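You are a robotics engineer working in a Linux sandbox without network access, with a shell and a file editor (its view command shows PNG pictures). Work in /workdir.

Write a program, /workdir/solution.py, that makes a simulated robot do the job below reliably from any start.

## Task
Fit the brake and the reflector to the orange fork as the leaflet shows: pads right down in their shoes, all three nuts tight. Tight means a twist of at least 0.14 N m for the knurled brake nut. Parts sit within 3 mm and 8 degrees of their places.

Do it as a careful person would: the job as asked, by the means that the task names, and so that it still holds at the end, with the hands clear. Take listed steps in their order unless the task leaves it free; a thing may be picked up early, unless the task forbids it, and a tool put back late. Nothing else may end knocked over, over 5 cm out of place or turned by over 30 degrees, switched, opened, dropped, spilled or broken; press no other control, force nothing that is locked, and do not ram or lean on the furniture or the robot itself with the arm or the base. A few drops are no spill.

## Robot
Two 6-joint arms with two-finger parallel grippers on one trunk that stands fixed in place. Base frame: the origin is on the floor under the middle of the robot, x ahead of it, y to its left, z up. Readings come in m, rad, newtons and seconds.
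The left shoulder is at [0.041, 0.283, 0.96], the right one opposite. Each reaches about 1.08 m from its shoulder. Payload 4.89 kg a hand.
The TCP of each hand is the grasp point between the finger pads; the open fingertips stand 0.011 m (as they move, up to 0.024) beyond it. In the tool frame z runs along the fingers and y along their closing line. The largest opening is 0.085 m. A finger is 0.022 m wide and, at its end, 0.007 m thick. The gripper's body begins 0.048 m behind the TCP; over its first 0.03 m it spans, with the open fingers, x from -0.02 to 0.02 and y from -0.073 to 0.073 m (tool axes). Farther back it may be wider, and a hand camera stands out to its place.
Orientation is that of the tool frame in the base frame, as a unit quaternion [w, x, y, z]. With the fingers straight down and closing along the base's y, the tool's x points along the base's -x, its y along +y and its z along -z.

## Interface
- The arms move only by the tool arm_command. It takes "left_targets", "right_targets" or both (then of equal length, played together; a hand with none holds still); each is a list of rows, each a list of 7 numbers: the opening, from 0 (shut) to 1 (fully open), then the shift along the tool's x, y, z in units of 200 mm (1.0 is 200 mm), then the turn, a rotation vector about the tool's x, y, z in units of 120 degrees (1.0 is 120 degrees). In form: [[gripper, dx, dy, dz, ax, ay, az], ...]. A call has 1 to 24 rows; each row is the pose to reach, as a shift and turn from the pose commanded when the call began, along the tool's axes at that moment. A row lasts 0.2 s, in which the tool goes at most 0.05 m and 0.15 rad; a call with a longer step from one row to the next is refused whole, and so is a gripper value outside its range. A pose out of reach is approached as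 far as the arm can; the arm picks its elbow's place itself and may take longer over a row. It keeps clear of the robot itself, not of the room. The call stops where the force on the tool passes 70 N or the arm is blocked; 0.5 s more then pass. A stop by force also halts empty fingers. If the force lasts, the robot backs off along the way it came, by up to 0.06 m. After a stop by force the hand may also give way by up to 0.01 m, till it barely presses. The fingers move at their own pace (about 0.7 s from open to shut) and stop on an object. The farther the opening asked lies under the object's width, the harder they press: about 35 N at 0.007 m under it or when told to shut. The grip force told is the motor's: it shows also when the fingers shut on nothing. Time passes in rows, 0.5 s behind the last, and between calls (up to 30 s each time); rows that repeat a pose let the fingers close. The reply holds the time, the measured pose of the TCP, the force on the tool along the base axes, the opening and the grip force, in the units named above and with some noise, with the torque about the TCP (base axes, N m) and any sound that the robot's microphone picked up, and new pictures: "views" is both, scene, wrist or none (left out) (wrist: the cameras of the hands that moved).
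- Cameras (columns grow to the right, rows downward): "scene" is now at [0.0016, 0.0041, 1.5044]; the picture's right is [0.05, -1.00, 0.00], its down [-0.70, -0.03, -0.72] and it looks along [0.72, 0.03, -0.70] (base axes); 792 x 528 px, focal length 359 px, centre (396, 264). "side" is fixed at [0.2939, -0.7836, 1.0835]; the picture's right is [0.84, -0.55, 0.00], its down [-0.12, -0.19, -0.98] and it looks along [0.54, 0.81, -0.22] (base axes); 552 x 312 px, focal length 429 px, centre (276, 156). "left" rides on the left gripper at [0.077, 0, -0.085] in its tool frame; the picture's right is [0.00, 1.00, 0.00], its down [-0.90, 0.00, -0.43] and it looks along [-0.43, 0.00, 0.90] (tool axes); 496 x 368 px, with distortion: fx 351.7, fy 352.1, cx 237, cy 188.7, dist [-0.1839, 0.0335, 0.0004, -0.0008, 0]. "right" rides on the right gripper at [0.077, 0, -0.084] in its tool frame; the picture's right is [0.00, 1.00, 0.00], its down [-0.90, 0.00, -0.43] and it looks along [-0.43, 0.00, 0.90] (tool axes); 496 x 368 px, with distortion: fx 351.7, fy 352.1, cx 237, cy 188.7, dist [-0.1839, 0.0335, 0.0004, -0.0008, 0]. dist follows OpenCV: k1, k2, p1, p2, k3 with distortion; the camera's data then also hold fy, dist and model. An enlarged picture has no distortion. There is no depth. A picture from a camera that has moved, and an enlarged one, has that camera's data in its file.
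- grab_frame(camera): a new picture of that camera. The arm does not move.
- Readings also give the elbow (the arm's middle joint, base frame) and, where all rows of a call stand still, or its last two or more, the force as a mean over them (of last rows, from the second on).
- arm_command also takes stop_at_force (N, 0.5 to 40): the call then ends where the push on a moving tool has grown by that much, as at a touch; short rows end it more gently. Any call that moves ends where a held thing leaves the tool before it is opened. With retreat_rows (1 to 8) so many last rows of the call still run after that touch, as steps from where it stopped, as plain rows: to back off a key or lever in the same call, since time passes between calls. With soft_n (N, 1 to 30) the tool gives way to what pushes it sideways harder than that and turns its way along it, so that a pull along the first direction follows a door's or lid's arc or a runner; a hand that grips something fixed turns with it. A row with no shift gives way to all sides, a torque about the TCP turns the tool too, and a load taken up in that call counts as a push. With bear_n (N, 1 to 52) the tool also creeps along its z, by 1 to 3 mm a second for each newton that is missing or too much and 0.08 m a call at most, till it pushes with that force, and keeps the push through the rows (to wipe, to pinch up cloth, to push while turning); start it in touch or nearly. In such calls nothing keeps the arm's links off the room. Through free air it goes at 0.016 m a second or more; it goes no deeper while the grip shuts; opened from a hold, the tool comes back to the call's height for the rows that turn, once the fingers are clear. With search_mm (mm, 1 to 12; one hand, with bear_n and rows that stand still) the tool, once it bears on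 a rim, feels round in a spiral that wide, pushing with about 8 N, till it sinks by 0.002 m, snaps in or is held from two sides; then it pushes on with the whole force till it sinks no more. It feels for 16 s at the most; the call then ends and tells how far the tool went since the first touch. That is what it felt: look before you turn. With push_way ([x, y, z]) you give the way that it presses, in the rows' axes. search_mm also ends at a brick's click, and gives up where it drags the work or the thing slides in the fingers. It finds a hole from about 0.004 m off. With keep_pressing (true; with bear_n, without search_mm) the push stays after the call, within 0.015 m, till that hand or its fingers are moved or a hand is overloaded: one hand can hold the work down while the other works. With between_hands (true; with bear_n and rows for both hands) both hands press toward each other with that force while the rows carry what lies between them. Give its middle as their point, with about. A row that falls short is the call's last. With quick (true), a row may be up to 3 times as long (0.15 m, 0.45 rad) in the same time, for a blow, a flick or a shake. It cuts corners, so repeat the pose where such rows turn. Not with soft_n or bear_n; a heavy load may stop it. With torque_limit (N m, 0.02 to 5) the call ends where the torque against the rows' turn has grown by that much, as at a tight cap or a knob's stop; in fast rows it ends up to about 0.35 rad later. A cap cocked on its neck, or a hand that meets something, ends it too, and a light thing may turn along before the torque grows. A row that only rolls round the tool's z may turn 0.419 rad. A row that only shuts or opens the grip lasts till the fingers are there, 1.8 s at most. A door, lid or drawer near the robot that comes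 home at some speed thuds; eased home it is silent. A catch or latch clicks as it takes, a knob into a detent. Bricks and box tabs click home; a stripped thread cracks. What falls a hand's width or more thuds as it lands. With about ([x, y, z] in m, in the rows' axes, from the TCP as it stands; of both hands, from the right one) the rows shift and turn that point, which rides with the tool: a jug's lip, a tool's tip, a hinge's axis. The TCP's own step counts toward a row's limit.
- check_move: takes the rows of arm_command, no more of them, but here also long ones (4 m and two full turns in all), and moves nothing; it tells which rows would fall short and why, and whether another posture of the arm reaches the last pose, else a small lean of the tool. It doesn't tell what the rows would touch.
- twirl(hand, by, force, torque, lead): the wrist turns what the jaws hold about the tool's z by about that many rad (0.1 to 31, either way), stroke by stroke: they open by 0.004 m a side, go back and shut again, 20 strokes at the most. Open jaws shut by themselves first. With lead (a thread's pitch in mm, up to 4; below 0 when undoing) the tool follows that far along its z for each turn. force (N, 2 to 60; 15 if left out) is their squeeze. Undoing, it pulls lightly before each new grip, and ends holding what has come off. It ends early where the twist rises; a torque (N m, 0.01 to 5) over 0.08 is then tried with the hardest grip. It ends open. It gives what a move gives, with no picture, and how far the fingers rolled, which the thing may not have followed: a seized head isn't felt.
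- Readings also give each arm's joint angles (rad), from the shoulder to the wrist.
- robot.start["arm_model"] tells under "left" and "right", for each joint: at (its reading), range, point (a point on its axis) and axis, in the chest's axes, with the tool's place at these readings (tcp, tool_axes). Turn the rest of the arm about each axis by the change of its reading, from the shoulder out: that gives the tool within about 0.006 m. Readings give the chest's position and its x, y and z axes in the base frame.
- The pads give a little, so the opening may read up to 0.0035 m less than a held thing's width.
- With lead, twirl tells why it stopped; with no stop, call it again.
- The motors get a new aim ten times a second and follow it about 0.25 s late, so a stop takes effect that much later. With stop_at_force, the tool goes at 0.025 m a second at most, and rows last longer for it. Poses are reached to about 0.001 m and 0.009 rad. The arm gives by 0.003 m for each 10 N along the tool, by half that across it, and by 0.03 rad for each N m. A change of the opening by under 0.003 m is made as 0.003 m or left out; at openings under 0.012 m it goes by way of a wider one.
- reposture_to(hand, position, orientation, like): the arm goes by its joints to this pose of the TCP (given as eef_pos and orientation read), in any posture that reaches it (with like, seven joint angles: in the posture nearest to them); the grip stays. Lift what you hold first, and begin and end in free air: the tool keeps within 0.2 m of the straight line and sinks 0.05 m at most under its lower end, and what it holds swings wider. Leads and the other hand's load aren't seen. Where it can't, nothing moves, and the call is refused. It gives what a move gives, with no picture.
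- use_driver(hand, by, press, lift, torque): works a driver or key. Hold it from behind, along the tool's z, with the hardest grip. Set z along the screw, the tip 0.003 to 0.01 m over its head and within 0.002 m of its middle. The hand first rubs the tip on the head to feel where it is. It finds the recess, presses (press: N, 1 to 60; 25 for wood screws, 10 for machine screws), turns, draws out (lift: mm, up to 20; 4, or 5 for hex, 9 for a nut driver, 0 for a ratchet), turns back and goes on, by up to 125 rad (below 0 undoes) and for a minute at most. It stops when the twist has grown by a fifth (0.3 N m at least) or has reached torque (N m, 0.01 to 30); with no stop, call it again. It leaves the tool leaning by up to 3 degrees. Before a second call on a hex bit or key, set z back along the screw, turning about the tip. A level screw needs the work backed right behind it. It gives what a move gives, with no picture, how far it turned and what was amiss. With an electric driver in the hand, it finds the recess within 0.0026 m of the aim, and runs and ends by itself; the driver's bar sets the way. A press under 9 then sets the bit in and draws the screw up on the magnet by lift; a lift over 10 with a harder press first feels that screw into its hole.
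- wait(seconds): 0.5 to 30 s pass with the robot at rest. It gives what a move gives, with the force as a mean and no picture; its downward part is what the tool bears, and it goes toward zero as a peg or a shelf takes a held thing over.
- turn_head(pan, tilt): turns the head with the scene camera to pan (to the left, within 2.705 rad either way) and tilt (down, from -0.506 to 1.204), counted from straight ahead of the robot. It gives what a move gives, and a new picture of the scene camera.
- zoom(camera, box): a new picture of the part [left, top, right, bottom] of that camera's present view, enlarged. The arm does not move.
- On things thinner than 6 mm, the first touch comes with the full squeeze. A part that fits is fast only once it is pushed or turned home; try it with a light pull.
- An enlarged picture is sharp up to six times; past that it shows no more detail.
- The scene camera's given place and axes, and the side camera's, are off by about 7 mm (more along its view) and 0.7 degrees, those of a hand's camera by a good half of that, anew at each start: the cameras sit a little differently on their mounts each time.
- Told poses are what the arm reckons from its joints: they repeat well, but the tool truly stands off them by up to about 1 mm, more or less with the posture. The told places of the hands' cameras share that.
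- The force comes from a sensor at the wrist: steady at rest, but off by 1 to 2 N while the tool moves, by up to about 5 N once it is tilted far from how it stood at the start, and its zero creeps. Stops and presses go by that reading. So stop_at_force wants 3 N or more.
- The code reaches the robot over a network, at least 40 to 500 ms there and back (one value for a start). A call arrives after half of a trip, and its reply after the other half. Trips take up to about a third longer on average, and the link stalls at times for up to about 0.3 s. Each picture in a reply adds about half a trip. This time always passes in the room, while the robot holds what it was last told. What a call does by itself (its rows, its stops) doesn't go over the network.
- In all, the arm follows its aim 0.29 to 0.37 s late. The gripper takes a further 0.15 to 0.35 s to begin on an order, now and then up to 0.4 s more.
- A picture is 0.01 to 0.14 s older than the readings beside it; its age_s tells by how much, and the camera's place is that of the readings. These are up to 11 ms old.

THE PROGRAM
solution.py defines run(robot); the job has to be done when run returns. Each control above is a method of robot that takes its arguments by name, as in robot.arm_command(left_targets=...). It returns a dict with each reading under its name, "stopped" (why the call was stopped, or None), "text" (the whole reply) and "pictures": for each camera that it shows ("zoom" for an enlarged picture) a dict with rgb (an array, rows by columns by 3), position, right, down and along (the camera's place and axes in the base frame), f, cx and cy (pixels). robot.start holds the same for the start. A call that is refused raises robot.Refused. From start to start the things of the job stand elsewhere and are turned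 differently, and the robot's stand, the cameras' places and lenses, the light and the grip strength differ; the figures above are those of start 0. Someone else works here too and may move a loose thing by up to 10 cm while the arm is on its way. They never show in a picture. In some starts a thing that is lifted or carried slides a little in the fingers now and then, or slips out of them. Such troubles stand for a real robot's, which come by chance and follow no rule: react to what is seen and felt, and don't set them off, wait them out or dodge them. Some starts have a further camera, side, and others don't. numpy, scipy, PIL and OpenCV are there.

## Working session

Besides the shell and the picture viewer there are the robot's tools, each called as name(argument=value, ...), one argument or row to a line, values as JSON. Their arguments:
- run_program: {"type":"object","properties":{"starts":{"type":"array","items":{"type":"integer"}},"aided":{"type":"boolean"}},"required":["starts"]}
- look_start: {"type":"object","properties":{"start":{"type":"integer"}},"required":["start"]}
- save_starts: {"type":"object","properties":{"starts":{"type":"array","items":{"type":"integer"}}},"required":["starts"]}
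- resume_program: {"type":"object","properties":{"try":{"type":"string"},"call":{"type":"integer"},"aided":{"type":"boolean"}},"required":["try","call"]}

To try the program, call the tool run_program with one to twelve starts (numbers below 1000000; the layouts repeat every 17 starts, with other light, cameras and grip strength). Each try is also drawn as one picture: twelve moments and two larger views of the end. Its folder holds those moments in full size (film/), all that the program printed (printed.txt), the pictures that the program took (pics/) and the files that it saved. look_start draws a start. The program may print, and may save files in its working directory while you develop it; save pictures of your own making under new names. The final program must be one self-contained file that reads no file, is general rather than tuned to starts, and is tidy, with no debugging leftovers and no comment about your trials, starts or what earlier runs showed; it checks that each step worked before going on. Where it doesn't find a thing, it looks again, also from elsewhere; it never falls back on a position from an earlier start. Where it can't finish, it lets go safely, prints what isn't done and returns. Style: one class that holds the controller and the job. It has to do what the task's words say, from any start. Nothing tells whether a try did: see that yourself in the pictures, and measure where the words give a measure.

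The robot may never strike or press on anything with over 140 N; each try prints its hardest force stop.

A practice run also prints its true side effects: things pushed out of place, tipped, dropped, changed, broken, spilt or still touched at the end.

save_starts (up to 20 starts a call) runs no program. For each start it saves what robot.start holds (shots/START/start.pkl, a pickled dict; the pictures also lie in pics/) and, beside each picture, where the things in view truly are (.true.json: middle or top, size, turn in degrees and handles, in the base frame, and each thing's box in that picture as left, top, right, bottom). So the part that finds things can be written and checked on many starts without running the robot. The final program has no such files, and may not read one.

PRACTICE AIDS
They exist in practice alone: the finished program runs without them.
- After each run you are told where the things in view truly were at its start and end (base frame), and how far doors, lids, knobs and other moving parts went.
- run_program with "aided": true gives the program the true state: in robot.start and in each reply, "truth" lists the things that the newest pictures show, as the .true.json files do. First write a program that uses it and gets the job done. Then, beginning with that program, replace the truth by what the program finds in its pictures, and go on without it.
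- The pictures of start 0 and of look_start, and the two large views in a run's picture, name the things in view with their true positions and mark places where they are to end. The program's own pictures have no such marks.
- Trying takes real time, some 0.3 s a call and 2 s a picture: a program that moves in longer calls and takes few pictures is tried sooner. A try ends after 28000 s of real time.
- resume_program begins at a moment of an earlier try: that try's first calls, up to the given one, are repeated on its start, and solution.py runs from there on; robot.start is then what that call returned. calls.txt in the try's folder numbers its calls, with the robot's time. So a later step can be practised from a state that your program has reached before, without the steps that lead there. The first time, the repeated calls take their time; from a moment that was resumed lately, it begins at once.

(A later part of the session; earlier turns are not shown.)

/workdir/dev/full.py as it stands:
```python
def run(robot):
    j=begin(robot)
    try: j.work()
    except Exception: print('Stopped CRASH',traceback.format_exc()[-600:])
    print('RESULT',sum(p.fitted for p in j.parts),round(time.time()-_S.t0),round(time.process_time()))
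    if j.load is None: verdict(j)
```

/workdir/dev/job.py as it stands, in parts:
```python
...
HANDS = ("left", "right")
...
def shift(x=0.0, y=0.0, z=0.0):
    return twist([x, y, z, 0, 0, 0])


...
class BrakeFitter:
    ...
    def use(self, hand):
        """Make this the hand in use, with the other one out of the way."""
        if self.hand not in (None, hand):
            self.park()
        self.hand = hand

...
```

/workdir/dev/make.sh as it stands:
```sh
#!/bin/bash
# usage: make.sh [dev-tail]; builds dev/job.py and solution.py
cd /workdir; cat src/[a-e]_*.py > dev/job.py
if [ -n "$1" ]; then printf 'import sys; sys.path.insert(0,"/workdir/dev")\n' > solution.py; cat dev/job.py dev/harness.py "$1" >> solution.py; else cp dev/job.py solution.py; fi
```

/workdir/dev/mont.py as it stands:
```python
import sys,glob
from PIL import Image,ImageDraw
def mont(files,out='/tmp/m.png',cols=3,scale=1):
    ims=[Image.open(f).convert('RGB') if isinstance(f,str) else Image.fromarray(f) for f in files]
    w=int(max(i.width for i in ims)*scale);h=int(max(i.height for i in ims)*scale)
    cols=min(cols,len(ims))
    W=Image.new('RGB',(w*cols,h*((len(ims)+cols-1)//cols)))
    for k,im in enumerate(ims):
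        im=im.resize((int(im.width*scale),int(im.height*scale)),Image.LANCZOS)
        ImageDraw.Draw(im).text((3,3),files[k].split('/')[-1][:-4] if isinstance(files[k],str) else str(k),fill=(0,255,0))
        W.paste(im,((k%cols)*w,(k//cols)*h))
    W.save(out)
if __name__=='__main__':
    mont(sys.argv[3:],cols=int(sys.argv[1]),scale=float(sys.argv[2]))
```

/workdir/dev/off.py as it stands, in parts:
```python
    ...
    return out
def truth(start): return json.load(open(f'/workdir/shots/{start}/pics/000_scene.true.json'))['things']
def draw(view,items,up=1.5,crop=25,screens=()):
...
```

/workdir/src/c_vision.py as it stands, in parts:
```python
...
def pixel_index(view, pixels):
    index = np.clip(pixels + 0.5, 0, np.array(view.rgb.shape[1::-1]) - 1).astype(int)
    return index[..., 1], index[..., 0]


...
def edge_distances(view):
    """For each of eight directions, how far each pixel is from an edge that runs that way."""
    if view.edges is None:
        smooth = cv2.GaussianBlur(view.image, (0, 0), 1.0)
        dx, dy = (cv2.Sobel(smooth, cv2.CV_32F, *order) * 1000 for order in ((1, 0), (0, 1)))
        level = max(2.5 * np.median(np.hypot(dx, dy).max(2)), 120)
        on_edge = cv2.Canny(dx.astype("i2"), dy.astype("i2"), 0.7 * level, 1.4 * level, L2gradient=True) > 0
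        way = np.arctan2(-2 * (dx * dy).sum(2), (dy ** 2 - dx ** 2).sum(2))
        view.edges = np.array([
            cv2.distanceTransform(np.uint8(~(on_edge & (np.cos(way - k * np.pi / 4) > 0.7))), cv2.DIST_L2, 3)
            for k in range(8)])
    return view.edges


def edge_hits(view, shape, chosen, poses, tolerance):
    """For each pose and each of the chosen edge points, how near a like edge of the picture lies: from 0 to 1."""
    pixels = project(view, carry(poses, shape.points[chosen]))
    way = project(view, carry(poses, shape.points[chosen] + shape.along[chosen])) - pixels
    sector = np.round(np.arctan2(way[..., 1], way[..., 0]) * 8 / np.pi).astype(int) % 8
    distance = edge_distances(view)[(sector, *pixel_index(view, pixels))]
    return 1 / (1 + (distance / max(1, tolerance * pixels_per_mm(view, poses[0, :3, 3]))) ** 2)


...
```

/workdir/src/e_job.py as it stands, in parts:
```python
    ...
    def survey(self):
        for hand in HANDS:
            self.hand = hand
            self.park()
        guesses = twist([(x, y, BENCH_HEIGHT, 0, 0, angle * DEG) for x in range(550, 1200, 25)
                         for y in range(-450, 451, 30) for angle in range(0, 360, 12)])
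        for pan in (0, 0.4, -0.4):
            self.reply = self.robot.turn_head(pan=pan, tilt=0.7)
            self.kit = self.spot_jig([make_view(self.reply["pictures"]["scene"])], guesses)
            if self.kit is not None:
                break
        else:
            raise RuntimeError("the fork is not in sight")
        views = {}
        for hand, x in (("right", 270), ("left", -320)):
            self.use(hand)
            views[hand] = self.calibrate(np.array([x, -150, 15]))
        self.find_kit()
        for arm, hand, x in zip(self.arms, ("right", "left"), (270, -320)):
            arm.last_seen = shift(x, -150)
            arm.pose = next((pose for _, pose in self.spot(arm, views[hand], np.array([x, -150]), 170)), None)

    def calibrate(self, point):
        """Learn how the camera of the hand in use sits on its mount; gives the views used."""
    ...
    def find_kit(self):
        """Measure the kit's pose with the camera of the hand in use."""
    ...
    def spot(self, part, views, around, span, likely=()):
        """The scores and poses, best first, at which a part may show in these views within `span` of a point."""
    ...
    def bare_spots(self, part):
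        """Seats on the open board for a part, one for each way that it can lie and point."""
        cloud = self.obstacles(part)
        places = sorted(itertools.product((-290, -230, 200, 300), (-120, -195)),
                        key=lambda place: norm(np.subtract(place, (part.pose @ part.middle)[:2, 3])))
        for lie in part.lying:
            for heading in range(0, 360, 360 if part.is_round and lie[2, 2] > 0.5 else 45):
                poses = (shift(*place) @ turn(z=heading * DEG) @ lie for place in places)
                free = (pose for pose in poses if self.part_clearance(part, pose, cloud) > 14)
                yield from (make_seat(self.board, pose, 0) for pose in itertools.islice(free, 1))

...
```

```bash
cd /workdir/dev; export OMP_NUM_THREADS=1; sed -i "s#shots/{start}/pics/000_scene.true#shots/{start%17}/pics/000_scene.true#" off.py; time python3 spotcheck.py 027 20 28 29 31 39 42 45 49 50 62 63 64 2>&1
```

```text
START 20
   hunt [0.24 0.2 ]
 jig [ 1.9   1.06  1.    0.    0.   -0.01] 0s
   hunt [0.16 0.12]
 kit [ 1.1  -0.49  0.07  0.    0.    0.  ]
 clamp arm [np.float64(0.55)] err [-0.94 -0.35 -0.31] 12s
 cradle arm [np.float64(0.61)] err [-0.99 -1.58  1.51] 15s
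 maxrss 309MB
START 28
   hunt [0.25 0.21]
 jig [-6.08  4.87  1.    0.    0.    0.03] 0s
   hunt [0.21 0.15]
 kit [ 0.76 -0.35 -1.58 -0.    0.    0.  ]
 clamp arm [np.float64(0.66)] err [-0.84  1.02  0.32] 14s
 cradle arm [np.float64(0.66)] err [-1.28 -1.54  0.63] 16s
 maxrss 303MB
START 29
   hunt [0.24 0.21]
 jig [-0.35  5.95  1.    0.    0.    0.  ] 0s
   hunt [0.17 0.12]
 kit [ 0.2   0.34 -0.44  0.    0.   -0.  ]
 clamp arm [np.float64(0.64)] err [-0.56  0.83  0.18] 15s
 cradle arm [np.float64(0.65)] err [-0.93 -0.01  0.54] 16s
 maxrss 311MB
START 31
   hunt [0.23 0.19]
 jig [-12.12   9.6    1.     0.     0.     0.  ] 0s
   hunt [0.14 0.11]
 kit [ 0.24  0.12 -0.63  0.    0.    0.  ]
 clamp arm [np.float64(0.58)] err [-0.01 -0.59  1.31] 15s
 cradle arm [np.float64(0.61)] err [-0.91  0.58 -0.37] 16s
 maxrss 309MB
START 39
   hunt [0.23 0.2 ]
 jig [ 5.38 -7.84  1.    0.    0.    0.04] 0s
   hunt [0.18 0.14]
 kit [-0.17  0.19 -0.26  0.    0.    0.  ]
 clamp arm [np.float64(0.43)] err [ 2.21 -1.09 -0.32] 14s
 cradle arm [np.float64(0.65)] err [-0.89  0.89  0.68] 16s
 maxrss 311MB
START 42
   hunt [0.17 0.14]
 jig [ 1.59 -7.85  1.    0.    0.    0.03] 0s
   hunt [0.18 0.13]
 kit [ 0.49  0.59 -0.18 -0.    0.   -0.  ]
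 clamp arm [np.float64(0.6)] err [ 0.48 -1.4  -0.45] 13s
 cradle arm [np.float64(0.6)] err [-0.56 -0.22  0.72] 16s
 maxrss 309MB
START 45
   hunt [0.25 0.22]
 jig [-2.47 -1.86  1.    0.    0.    0.03] 0s
   hunt [0.22 0.16]
 kit [-0.84  1.12 -0.28  0.    0.    0.  ]
 clamp arm [np.float64(0.63)] err [-0.54  0.5   0.5 ] 16s
 cradle arm [np.float64(0.6)] err [0.11 0.25 0.92] 16s
 maxrss 319MB
START 49
   hunt [0.25 0.2 ]
 jig [  0.74 -12.49   1.     0.     0.     0.03] 0s
   hunt [0.18 0.14]
 kit [ 0.57 -0.42 -0.24  0.    0.   -0.  ]
 clamp arm [np.float64(0.62)] err [ 0.06 -0.21  0.92] 16s
 cradle arm [np.float64(0.66)] err [-0.97 -1.63  0.84] 16s
 maxrss 310MB
START 50
   hunt [0.28 0.24]
 jig [ 3.52 10.77  1.    0.    0.   -0.  ] 0s
   hunt [0.16 0.11]
 kit [ 0.59 -0.03  0.39 -0.    0.    0.  ]
 clamp arm [np.float64(0.48)] err [ 0.06 -0.37  1.53] 14s
 cradle arm [np.float64(0.57)] err [-0.58  0.42  1.28] 16s
 maxrss 319MB
START 62
   hunt [0.27 0.26]
 jig [30.62 22.33  1.    0.    0.   -0.03] 0s
   hunt [0.17 0.11]
 kit [-0.83  0.22 -0.06 -0.    0.   -0.  ]
 clamp arm [np.float64(0.65)] err [-0.94  0.22  1.13] 15s
 cradle arm [np.float64(0.58)] err [-0.73 -0.31  1.85] 16s
 maxrss 310MB
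START 63
   hunt [0.24 0.2 ]
 jig [ 12.89 -10.71   1.     0.     0.     0.01] 0s
   hunt [0.17 0.13]
 kit [ 1.02 -0.67 -0.95 -0.   -0.   -0.  ]
 clamp arm [np.float64(0.63)] err [-0.51 -0.22 -0.71] 16s
 cradle arm [np.float64(0.59)] err [-1.81 -0.84  0.57] 16s
 maxrss 319MB
START 64
   hunt [0.23 0.18]
 jig [20.65 -2.88  1.    0.    0.   -0.01] 0s
   hunt [0.14 0.11]
 kit [ 0.04  0.54 -0.4  -0.    0.   -0.  ]
 clamp arm [np.float64(0.6)] err [-0.44  0.08  1.29] 16s
 cradle arm [np.float64(0.68)] err [-0.54  0.65  0.94] 16s
 maxrss 310MB
real	3m26.918s
user	6m42.840s
sys	0m1.224s
```

```bash
cd /workdir; cp -r src src_ctx8a; python3 - <<'E'
import re
def sub(f,a,b):
    s=open(f).read();assert s.count(a)==1,(f,a,s.count(a));open(f,'w').write(s.replace(a,b))
sub('src/c_vision.py','''            for k in range(8)])
    return view.edges''','''            for k in range(8)], "f2")
    return view.edges''')
sub('src/c_vision.py','''[(sector, *pixel_index(view, pixels))]
''','''[(sector, *pixel_index(view, pixels))].astype("f4")
''')
sub('src/e_job.py','''        views = {}
        for hand, x in (("right", 270), ("left", -320)):
            self.use(hand)
            views[hand] = self.calibrate(np.array([x, -150, 15]))
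        self.find_kit()
        for arm, hand, x in zip(self.arms, ("right", "left"), (270, -320)):
            arm.last_seen = shift(x, -150)
            arm.pose = next((pose for _, pose in self.spot(arm, views[hand], np.array([x, -150]), 170)), None)
''','''        for hand, arm, x in zip(HANDS, self.arms[::-1], (-320, 270)):
            self.use(hand)
            views = self.calibrate(np.array([x, -150, 15]))
            self.find_kit()
            arm.last_seen = shift(x, -150)
            arm.pose = next((pose for _, pose in self.spot(arm, views, np.array([x, -150]), 170)), None)
''')
sub('src/e_job.py','''        places = sorted(itertools.product((-290, -230, 200, 300), (-120, -195)),
                        key=lambda place: norm(np.subtract(place, (part.pose @ part.middle)[:2, 3])))
''','''        places = np.array(list(itertools.product(range(-300, 301, 15), range(-200, -109, 15))))
        openness = cdist(places, cloud[::5, :2]).min(1)
        places = places[np.argsort(0.1 * norm(places - (part.pose @ part.middle)[:2, 3], axis=1) - openness)[:40]]
''')
E
dev/make.sh; cat dev/dropcheck.py dev/plancheck.py
```

```text
from plancheck import *
def case(n,k,seed):
    rng=np.random.default_rng(seed*1000+k*17+n);j=make(n);st=j.steps()
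    for part,seat in st[:k]: part.pose=pose_on(seat)
    part,seat=st[k];home=part.pose[:2,3].copy();L=[0,3] if len(part.lying)==4 else range(len(part.lying));li=L[seed%len(L)]
    while 1:
        xy=home+(pose_on(seat)[:2,3]-home)*rng.uniform(0,1)+rng.normal(size=2)*25
        P=shift(*xy,ground(np.r_[xy,0],0))@turn(z=rng.uniform(0,6.3))@part.lying[li]
        if j.part_clearance(part,P,j.obstacles(part))>.5 and abs(heights(part,P).min())<1: break
    part.pose=P;return j,part,seat,li
def one(a):
    n,k,seed=a;j,part,seat,li=case(*a);P=part.pose;L=[];t=time.time();ok=solve(j,part,seat,L.append)
    return (n,k),ok,len(L),time.time()-t,f's{seed} lie{li} {np.round((P@part.middle)[:2,3]).astype(int).tolist()} hd{np.degrees(np.arctan2(*(P@inv(part.lying[li]))[1::-1,0])):.0f}'
if __name__=='__main__':
    from multiprocessing import Pool
    ev=lambda s:list(map(int,s.split(',')))
    for key,g in itertools.groupby(Pool(2).imap(one,list(itertools.product(ev(sys.argv[1]),ev(sys.argv[2]),range(int(sys.argv[3]))))),lambda r:r[0]):
        g=list(g);print(key,'steps',[r[2] for r in g if r[1]],f'max {max(r[3] for r in g):.0f}s','FAIL',[r[4] for r in g if not r[1]],flush=True)
from off import *
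def kit_of(n):
    b=[t for t in truth(n) if t['name']=='brake booster'][0]['centre']
    return shift(1000*b[0],1000*b[1]-344,739)@turn(z=-np.pi/2)
def txt(s,part,r,start):
    if r.cost==np.inf: return 'NONE'
    t=f'{r.cost:.2f} {r.hand[0]} w{r.width} {r.seat.base.name} '
    for T in (s.kit@start@r.turned@r.grasp,s.kit@pose_on(r.seat)@r.spin@r.grasp):
        t+=f'[l{np.degrees(np.arccos(-T[2,2].clip(-1,1))):.0f} az{np.degrees(np.arctan2(T[1,2],T[0,2])):.0f} c{T[2,0]:.1f} sp{reach(r.hand,T):.0f}]'
    return t+str(np.round(carry(r.grasp,PINCH[None])[0]))
def make(n):
    j=BrakeFitter(R0(n));j.kit=kit_of(n);j.hand='left'
    for a,side in zip(j.arms,(-1,1)):
        t=[t for t in truth(n) if t['name'].startswith(a.name[:5])][0];c=(a.shape.points.min(0)+a.shape.points.max(0))/2
        a.pose=inv(j.kit)@shift(*1000*np.array(t['centre']))@turn(z=t['yaw']*DEG)@turn(y=8*DEG*(t['tilt']>40))@turn(x=side*t['tilt']*DEG)@shift(*-c)
        if t['tilt']>40: a.pose=shift(z=max(0,-heights(a,a.pose).min()))@a.pose
    return j
def solve(j,part,seat,out):
    for _ in range(6):
        t=time.time()
        r=j.route(part,seat)
        if r is None: out(f'  {part.name:11s} NO GRIP {time.time()-t:.0f}s');return False
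        out(f'  {part.name:11s} '+txt(j,part,r,part.pose)+f' {time.time()-t:.0f}s');part.pose=pose_on(r.seat);j.hand=r.hand
        if r.seat is seat: return True
def one(n):
    j=make(n);L=[f'START {n} {j.kit[:3,3]}']
    for part,seat in j.steps():
        if is_on(part,seat): continue
        solve(j,part,seat,L.append);part.pose=pose_on(seat)
        if seat.threaded:
            t=time.time();r=j.plan_strokes(part,seat);T=j.kit@part.pose@r.grasp;j.hand=r.hand
            L.append(f'     strokes {r.hand} swing {r.swing/DEG:.0f} lean {np.degrees(np.arccos(-T[2,2].clip(-1,1))):.0f} az {np.degrees(np.arctan2(T[1,2],T[0,2])):.0f} camz {T[2,0]:.1f} spare {reach(r.hand,T):.0f} {time.time()-t:.0f}s')
    return '\n'.join(L)
if __name__=='__main__':
    from multiprocessing import Pool
    for r in Pool(os.cpu_count()).imap(one,list(map(int,sys.argv[1:])) or range(17)): print(r,flush=True)
```

```bash
cd /workdir/dev; export OMP_NUM_THREADS=1; time python3 plancheck.py > /tmp/pc.txt; grep -c . /tmp/pc.txt; egrep 'START|NO GRIP|board' /tmp/pc.txt; time timeout 400 python3 dropcheck.py 0,3,11 10,13 10
```

```text
302
START 0 [885. -35. 739.]
START 1 [885.  65. 739.]
  cradle arm  0.98 l w18 board [l8 az-107 c0.0 sp263][l2 az90 c0.0 sp296][30. 23.  9.] 5s
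START 2 [935. 115. 739.]
START 3 [935.  65. 739.]
  cradle arm  1.26 l w18 board [l9 az11 c0.1 sp217][l5 az-90 c0.1 sp257][ 30.  25. -30.] 2s
START 4 [935. 115. 739.]
START 5 [935.  15. 739.]
START 6 [935.  65. 739.]
START 7 [885.  65. 739.]
START 8 [935.  15. 739.]
  cradle arm  0.78 l w18 board [l8 az-101 c0.0 sp243][l2 az90 c0.0 sp235][30. 23.  9.] 3s
START 9 [935.  15. 739.]
START 10 [885. 115. 739.]
  cradle arm  0.98 l w18 board [l8 az-107 c0.0 sp181][l2 az90 c0.0 sp304][30. 23.  9.] 5s
START 11 [985.  15. 739.]
  cradle arm  0.51 l w18 board [l29 az74 c0.5 sp168][l28 az-135 c0.5 sp105][30. 19.  6.] 5s
START 12 [935.  15. 739.]
START 13 [885.  65. 739.]
START 14 [885.  65. 739.]
START 15 [935. 115. 739.]
START 16 [935. 165. 739.]
(0, 10) steps [1, 2, 1, 1, 2, 1, 1, 2] max 10s FAIL ['s5 lie0 [-26, 26] hd29', 's9 lie0 [-9, -3] hd95']
(0, 13) steps [1, 3, 3, 1, 3, 1] max 17s FAIL ['s2 lie0 [159, 3] hd177', 's5 lie3 [162, 18] hd85', 's6 lie0 [143, 11] hd-89', 's9 lie3 [140, -12] hd89']
(3, 10) steps [2, 2, 2, 2, 2, 2, 2, 2, 2] max 6s FAIL ['s7 lie0 [-72, 5] hd-9']
(3, 13) steps [3, 1, 3, 1, 3, 1, 3] max 11s FAIL ['s0 lie0 [173, 1] hd-25', 's7 lie3 [158, -31] hd105', 's8 lie0 [153, 12] hd79']
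(11, 10) steps [2, 2, 2, 1, 2, 2] max 3s FAIL ['s0 lie0 [-23, -5] hd165', 's4 lie0 [-14, -3] hd177', 's7 lie0 [36, 7] hd151', 's9 lie0 [-23, 5] hd110']
(11, 13) steps [2, 2, 3, 2] max 8s FAIL ['s1 lie3 [132, 18] hd-161', 's4 lie0 [144, 31] hd99', 's5 lie3 [143, -29] hd-121', 's7 lie3 [173, 25] hd-165', 's8 lie0 [252, 5] hd-84', 's9 lie3 [171, -8] hd-154']
real	2m43.331s
user	5m13.508s
sys	0m1.975s

real	2m6.593s
user	4m10.233s
sys	0m0.517s
```

```bash
cd /workdir/dev; egrep 'START|arm' /tmp/pc.txt | cut -c1-120; sed -n '/START 11/,/START 12/p' /tmp/pc.txt
```

```text
START 0 [885. -35. 739.]
  clamp arm   0.70 l w18 rest [l10 az51 c0.1 sp35][l60 az0 c0.9 sp38][ 30. -22.   2.] 2s
  clamp arm   0.43 l w18 fork [l38 az0 c0.6 sp33][l38 az0 c0.6 sp69][ 30. -23.   9.] 0s
  cradle arm  3.24 r w23 fork [l55 az112 c0.5 sp40][l0 az-120 c-0.0 sp38][-7.  4. 14.] 1s
  pad         0.83 r w12.0 clamp arm [l8 az180 c0.1 sp38][l8 az-0 c0.1 sp37][ 0.  4. 58.] 0s
  pad         0.56 r w7.9 cradle arm [l0 az-90 c-0.0 sp101][l0 az-90 c-0.0 sp37][ 6.  0. 59.] 0s
START 1 [885.  65. 739.]
  clamp arm   0.94 r w18 fork [l18 az-50 c-0.3 sp253][l38 az0 c0.6 sp86][ 30. -23.   9.] 0s
  cradle arm  0.98 l w18 board [l8 az-107 c0.0 sp263][l2 az90 c0.0 sp296][30. 23.  9.] 5s
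  cradle arm  2.10 l w23 fork [l59 az26 c0.3 sp417][l52 az-105 c0.8 sp70][ 2. -1. 15.] 0s
  pad         0.96 l w12.0 clamp arm [l15 az180 c0.3 sp174][l15 az-0 c0.3 sp49][ 0. -1. 60.] 0s
  pad         0.71 l w7.9 cradle arm [l8 az-90 c0.1 sp239][l8 az-90 c0.1 sp34][ 6. -0. 60.] 0s
START 2 [935. 115. 739.]
  clamp arm   0.89 l w18 fork [l27 az-58 c-0.4 sp159][l38 az0 c0.6 sp99][ 30. -23.   9.] 0s
  cradle arm  1.08 l w18 rest [l33 az146 c-0.5 sp80][l22 az180 c0.4 sp50][30. 24. -6.] 3s
  cradle arm  0.94 l w23 fork [l15 az-90 c0.3 sp174][l15 az-90 c0.3 sp51][ 5. -0. 12.] 0s
  pad         1.12 l w12.0 clamp arm [l22 az180 c0.4 sp100][l22 az-0 c0.4 sp53][ 0. -1. 60.] 0s
  pad         1.10 l w7.9 cradle arm [l22 az-90 c0.4 sp217][l22 az-90 c0.4 sp29][ 5. -0. 61.] 0s
START 3 [935.  65. 739.]
  clamp arm   0.60 l w18 fork [l10 az120 c-0.1 sp78][l38 az0 c0.6 sp77][ 30. -23.   9.] 0s
  cradle arm  1.26 l w18 board [l9 az11 c0.1 sp217][l5 az-90 c0.1 sp257][ 30.  25. -30.] 2s
  cradle arm  2.36 l w23 fork [l59 az26 c0.3 sp373][l52 az-105 c0.8 sp21][ 2. -1. 15.] 0s
  pad         1.12 l w12.0 clamp arm [l22 az180 c0.4 sp90][l22 az-0 c0.4 sp32][ 0. -1. 60.] 0s
  pad         1.53 l w7.9 cradle arm [l22 az-90 c0.4 sp210][l22 az-90 c0.4 sp14][ 5. -0. 61.] 0s
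START 4 [935. 115. 739.]
  clamp arm   1.17 l w18 fork [l25 az-85 c-0.4 sp17][l30 az0 c0.5 sp79][ 30. -24.  10.] 0s
  cradle arm  3.23 l w18 fork [l65 az-38 c0.9 sp376][l8 az0 c0.1 sp28][30. 26. 15.] 1s
  pad         1.12 l w12.0 clamp arm [l22 az180 c0.4 sp100][l22 az-0 c0.4 sp53][ 0. -1. 60.] 0s
  pad         1.10 l w7.9 cradle arm [l22 az-90 c0.4 sp217][l22 az-90 c0.4 sp29][ 5. -0. 61.] 0s
START 5 [935.  15. 739.]
  clamp arm   1.03 r w18 fork [l23 az-9 c-0.4 sp221][l30 az0 c0.5 sp49][ 30. -24.  10.] 0s
  cradle arm  1.54 l w18 rest [l33 az-180 c-0.5 sp77][l22 az180 c0.4 sp44][ 30.  26. -15.] 2s
  cradle arm  1.04 l w23 fork [l22 az-90 c0.4 sp182][l22 az-90 c0.4 sp32][ 5. -0. 13.] 0s
  pad         1.81 l w12.0 clamp arm [l22 az180 c0.4 sp77][l22 az-0 c0.4 sp9][ 0. -1. 60.] 0s
  pad         1.32 l w12.0 cradle arm [l22 az0 c0.4 sp253][l22 az0 c0.4 sp40][-0.  3. 61.] 0s
START 6 [935.  65. 739.]
  clamp arm   0.95 r w18 fork [l18 az-79 c-0.3 sp179][l38 az0 c0.6 sp43][ 30. -23.   9.] 0s
  cradle arm  1.15 l w23 fork [l17 az-123 c0.3 sp108][l15 az-90 c0.3 sp36][ 5. -0. 12.] 0s
  pad         1.12 l w12.0 clamp arm [l22 az180 c0.4 sp90][l22 az-0 c0.4 sp32][ 0. -1. 60.] 0s
  pad         1.53 l w7.9 cradle arm [l22 az-90 c0.4 sp210][l22 az-90 c0.4 sp14][ 5. -0. 61.] 0s
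START 7 [885.  65. 739.]
  clamp arm   0.59 r w18 fork [l19 az77 c0.3 sp260][l30 az0 c0.5 sp68][ 30. -24.   4.] 0s
  cradle arm  1.14 l w23 fork [l16 az137 c0.3 sp146][l15 az-90 c0.3 sp83][ 5. -0. 12.] 0s
  pad         0.96 l w12.0 clamp arm [l15 az180 c0.3 sp174][l15 az-0 c0.3 sp49][ 0. -1. 60.] 0s
  pad         0.71 l w7.9 cradle arm [l8 az-90 c0.1 sp239][l8 az-90 c0.1 sp34][ 6. -0. 60.] 0s
START 8 [935.  15. 739.]
  clamp arm   0.68 l w18 fork [l10 az127 c-0.1 sp27][l38 az0 c0.6 sp53][ 30. -23.   3.] 0s
  cradle arm  0.78 l w18 board [l8 az-101 c0.0 sp243][l2 az90 c0.0 sp235][30. 23.  9.] 3s
  cradle arm  2.58 l w23 fork [l62 az19 c0.4 sp365][l60 az-105 c0.9 sp10][ 2. -0. 15.] 0s
  pad         1.81 l w12.0 clamp arm [l22 az180 c0.4 sp77][l22 az-0 c0.4 sp9][ 0. -1. 60.] 0s
  pad         1.32 l w12.0 cradle arm [l22 az0 c0.4 sp253][l22 az0 c0.4 sp40][-0.  3. 61.] 0s
START 9 [935.  15. 739.]
  clamp arm   0.80 r w18 fork [l10 az153 c-0.1 sp180][l38 az0 c0.6 sp68][ 30. -23.   9.] 0s
  cradle arm  1.72 l w23 fork [l55 az56 c0.1 sp336][l22 az-90 c0.4 sp32][ 5. -0. 13.] 0s
  pad         1.81 l w12.0 clamp arm [l22 az180 c0.4 sp77][l22 az-0 c0.4 sp9][ 0. -1. 60.] 0s
  pad         1.32 l w12.0 cradle arm [l22 az0 c0.4 sp253][l22 az0 c0.4 sp40][-0.  3. 61.] 0s
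START 10 [885. 115. 739.]
  clamp arm   0.94 r w18 fork [l18 az141 c-0.3 sp191][l38 az0 c0.6 sp57][ 30. -23.   9.] 0s
  cradle arm  0.98 l w18 board [l8 az-107 c0.0 sp181][l2 az90 c0.0 sp304][30. 23.  9.] 5s
  cradle arm  2.10 l w23 fork [l59 az26 c0.3 sp435][l52 az-105 c0.8 sp76][ 2. -1. 15.] 0s
  pad         0.84 l w12.0 clamp arm [l8 az180 c0.1 sp216][l8 az-0 c0.1 sp45][ 0.  4. 58.] 0s
  pad         0.56 l w7.9 cradle arm [l0 az-90 c-0.0 sp247][l0 az-90 c-0.0 sp44][-6.  0. 59.] 0s
START 11 [985.  15. 739.]
  clamp arm   0.91 r w18 fork [l10 az91 c-0.1 sp231][l38 az0 c0.6 sp23][ 30. -23.   3.] 0s
  cradle arm  0.51 l w18 board [l29 az74 c0.5 sp168][l28 az-135 c0.5 sp105][30. 19.  6.] 5s
  cradle arm  1.26 l w18 rest [l40 az45 c-0.6 sp263][l15 az180 c0.3 sp31][30. 24.  5.] 2s
  cradle arm  1.45 l w23 fork [l45 az-75 c0.7 sp175][l45 az-75 c0.7 sp52][ 3.  1. 14.] 0s
  pad         2.34 r w12.0 clamp arm [l52 az-0 c0.8 sp81][l52 az-0 c0.8 sp44][-0. -3. 67.] 0s
  pad         1.99 r w12.0 cradle arm [l22 az0 c0.4 sp62][l22 az0 c0.4 sp10][-0.  3. 61.] 0s
START 12 [935.  15. 739.]
  clamp arm   2.11 r w18 fork [l36 az-38 c0.6 sp252][l38 az0 c0.6 sp61][ 30. -16.  21.] 0s
  cradle arm  1.31 l w23 fork [l24 az110 c0.4 sp123][l22 az-90 c0.4 sp32][ 5. -0. 13.] 0s
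  pad         1.81 l w12.0 clamp arm [l22 az180 c0.4 sp77][l22 az-0 c0.4 sp9][ 0. -1. 60.] 0s
  pad         1.32 l w12.0 cradle arm [l22 az0 c0.4 sp253][l22 az0 c0.4 sp40][-0.  3. 61.] 0s
START 13 [885.  65. 739.]
  clamp arm   0.94 r w18 fork [l18 az30 c-0.3 sp362][l38 az0 c0.6 sp86][ 30. -23.   9.] 0s
  cradle arm  0.94 l w18 rest [l19 az153 c-0.3 sp185][l38 az180 c0.6 sp29][30. 23.  3.] 5s
  cradle arm  0.94 l w23 fork [l15 az-90 c0.3 sp230][l15 az-90 c0.3 sp83][ 5. -0. 12.] 1s
  pad         0.96 l w12.0 clamp arm [l15 az180 c0.3 sp174][l15 az-0 c0.3 sp49][ 0. -1. 60.] 0s
  pad         0.71 l w7.9 cradle arm [l8 az-90 c0.1 sp239][l8 az-90 c0.1 sp34][ 6. -0. 60.] 0s
START 14 [885.  65. 739.]
  clamp arm   0.83 r w18 fork [l12 az-121 c-0.1 sp226][l38 az0 c0.6 sp86][ 30. -23.   9.] 0s
  cradle arm  1.18 l w23 fork [l21 az89 c0.2 sp238][l15 az-90 c0.3 sp83][ 5. -0. 12.] 1s
  pad         0.96 l w12.0 clamp arm [l15 az180 c0.3 sp174][l15 az-0 c0.3 sp49][ 0. -1. 60.] 0s
  pad         0.71 l w7.9 cradle arm [l8 az-90 c0.1 sp239][l8 az-90 c0.1 sp34][ 6. -0. 60.] 0s
START 15 [935. 115. 739.]
  clamp arm   0.91 l w18 fork [l28 az-25 c-0.4 sp141][l38 az0 c0.6 sp99][ 30. -23.   9.] 0s
  cradle arm  1.03 l w18 rest [l33 az-126 c-0.5 sp127][l22 az180 c0.4 sp49][30. 24.  4.] 3s
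  cradle arm  0.94 l w23 fork [l15 az-90 c0.3 sp174][l15 az-90 c0.3 sp51][ 5. -0. 12.] 0s
  pad         1.12 l w12.0 clamp arm [l22 az180 c0.4 sp100][l22 az-0 c0.4 sp53][ 0. -1. 60.] 0s
  pad         1.10 l w7.9 cradle arm [l22 az-90 c0.4 sp217][l22 az-90 c0.4 sp29][ 5. -0. 61.] 0s
START 16 [935. 165. 739.]
  clamp arm   3.47 r w18 fork [l12 az-6 c-0.2 sp239][l52 az0 c0.8 sp3][ 30. -19.  22.] 1s
  cradle arm  1.50 l w18 rest [l26 az175 c-0.4 sp127][l30 az180 c0.5 sp14][ 30.  24. -16.] 4s
  cradle arm  0.94 l w23 fork [l15 az-90 c0.3 sp165][l15 az-90 c0.3 sp64][ 5. -0. 12.] 0s
  pad         1.99 l w7.9 clamp arm [l52 az90 c0.8 sp164][l52 az-90 c0.8 sp27][-1.  0. 67.] 0s
  pad         0.93 l w7.9 cradle arm [l15 az-90 c0.3 sp218][l15 az-90 c0.3 sp32][ 5. -0. 60.] 0s
START 11 [985.  15. 739.]
  clamp arm   0.91 r w18 fork [l10 az91 c-0.1 sp231][l38 az0 c0.6 sp23][ 30. -23.   3.] 0s
  cradle arm  0.51 l w18 board [l29 az74 c0.5 sp168][l28 az-135 c0.5 sp105][30. 19.  6.] 5s
  cradle arm  1.26 l w18 rest [l40 az45 c-0.6 sp263][l15 az180 c0.3 sp31][30. 24.  5.] 2s
  cradle arm  1.45 l w23 fork [l45 az-75 c0.7 sp175][l45 az-75 c0.7 sp52][ 3.  1. 14.] 0s
  pad         0.15 l w7.9 pocket [l15 az90 c0.3 sp111][l15 az-90 c0.3 sp153][-0.  0. 53.] 2s
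  pad         2.34 r w12.0 clamp arm [l52 az-0 c0.8 sp81][l52 az-0 c0.8 sp44][-0. -3. 67.] 0s
  pad         1.99 r w12.0 cradle arm [l22 az0 c0.4 sp62][l22 az0 c0.4 sp10][-0.  3. 61.] 0s
  washer      0.72 r w18 fork [l52 az-23 c0.8 sp104][l52 az38 c0.8 sp26][-0.  2.  7.] 0s
  washer      0.49 r w18 fork [l30 az-23 c0.5 sp122][l30 az0 c0.5 sp39][-0.  4.  6.] 1s
  sleeve      1.00 r w14 fork [l52 az-15 c0.8 sp81][l52 az37 c0.8 sp26][-0. -2. 15.] 2s
  sleeve      0.62 r w14 fork [l30 az52 c0.5 sp117][l30 az-0 c0.5 sp39][-0. -4. 14.] 3s
  booster     3.50 l w18.5 fork [l38 az-75 c0.6 sp85][l38 az-75 c0.6 sp29][ 47. -47.  15.] 1s
  nut         0.96 l w18 fork [l52 az15 c0.8 sp132][l52 az-30 c0.8 sp42][-0. -3. 13.] 0s
     strokes left swing 35 lean 54 az -25 camz -0.8 spare 43 0s
  nut         0.30 l w18 fork [l30 az-75 c0.5 sp96][l30 az-30 c0.5 sp65][-0.  4. 12.] 1s
     strokes left swing 40 lean 24 az -25 camz -0.4 spare 44 0s
  reflector   3.74 r w36 fork [l15 az0 c-0.3 sp82][l15 az0 c-0.3 sp43][ 46. -19.   7.] 1s
  nut         0.28 r w18 fork [l30 az82 c0.5 sp162][l30 az60 c0.5 sp37][-0. -4. 10.] 1s
     strokes right swing 35 lean 48 az 50 camz -0.7 spare 89 0s
START 12 [935.  15. 739.]
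```

```bash
cd /workdir; dev/make.sh dev/full.py; python3 -c "import ast;ast.parse(open('solution.py').read())"; cat dev/tr.sh
```

```text
#!/bin/bash
# tr.sh RUN start... : troubles and steps
r=$1;shift
for s in "$@"; do echo "== $s"; grep -E "TROUBLE|twist_held|INJECT|FAILED|put_on.*: *gap" /workdir/runs/${r}_start$s/log.txt | sed 's/ gap.*//; s/ t=[0-9]* TROUBLE in//; s/ t=[0-9]*//; s/ is not where.*/ lost/; s/  */ /g; s/\(\.[0-9][0-9][0-9]\)[0-9]*/\1/; s/: the / /; s/twist_held : //; s/can.t be gripped where it lies/nogrip/; /INJECT/s/\.[0-9]*//g' | awk '{k=$0; sub(/^[0-9]+ /,"",k); if(k!=l) printf "%s | ", $0; l=k}' | cut -c1-${W:-1100}; done
```

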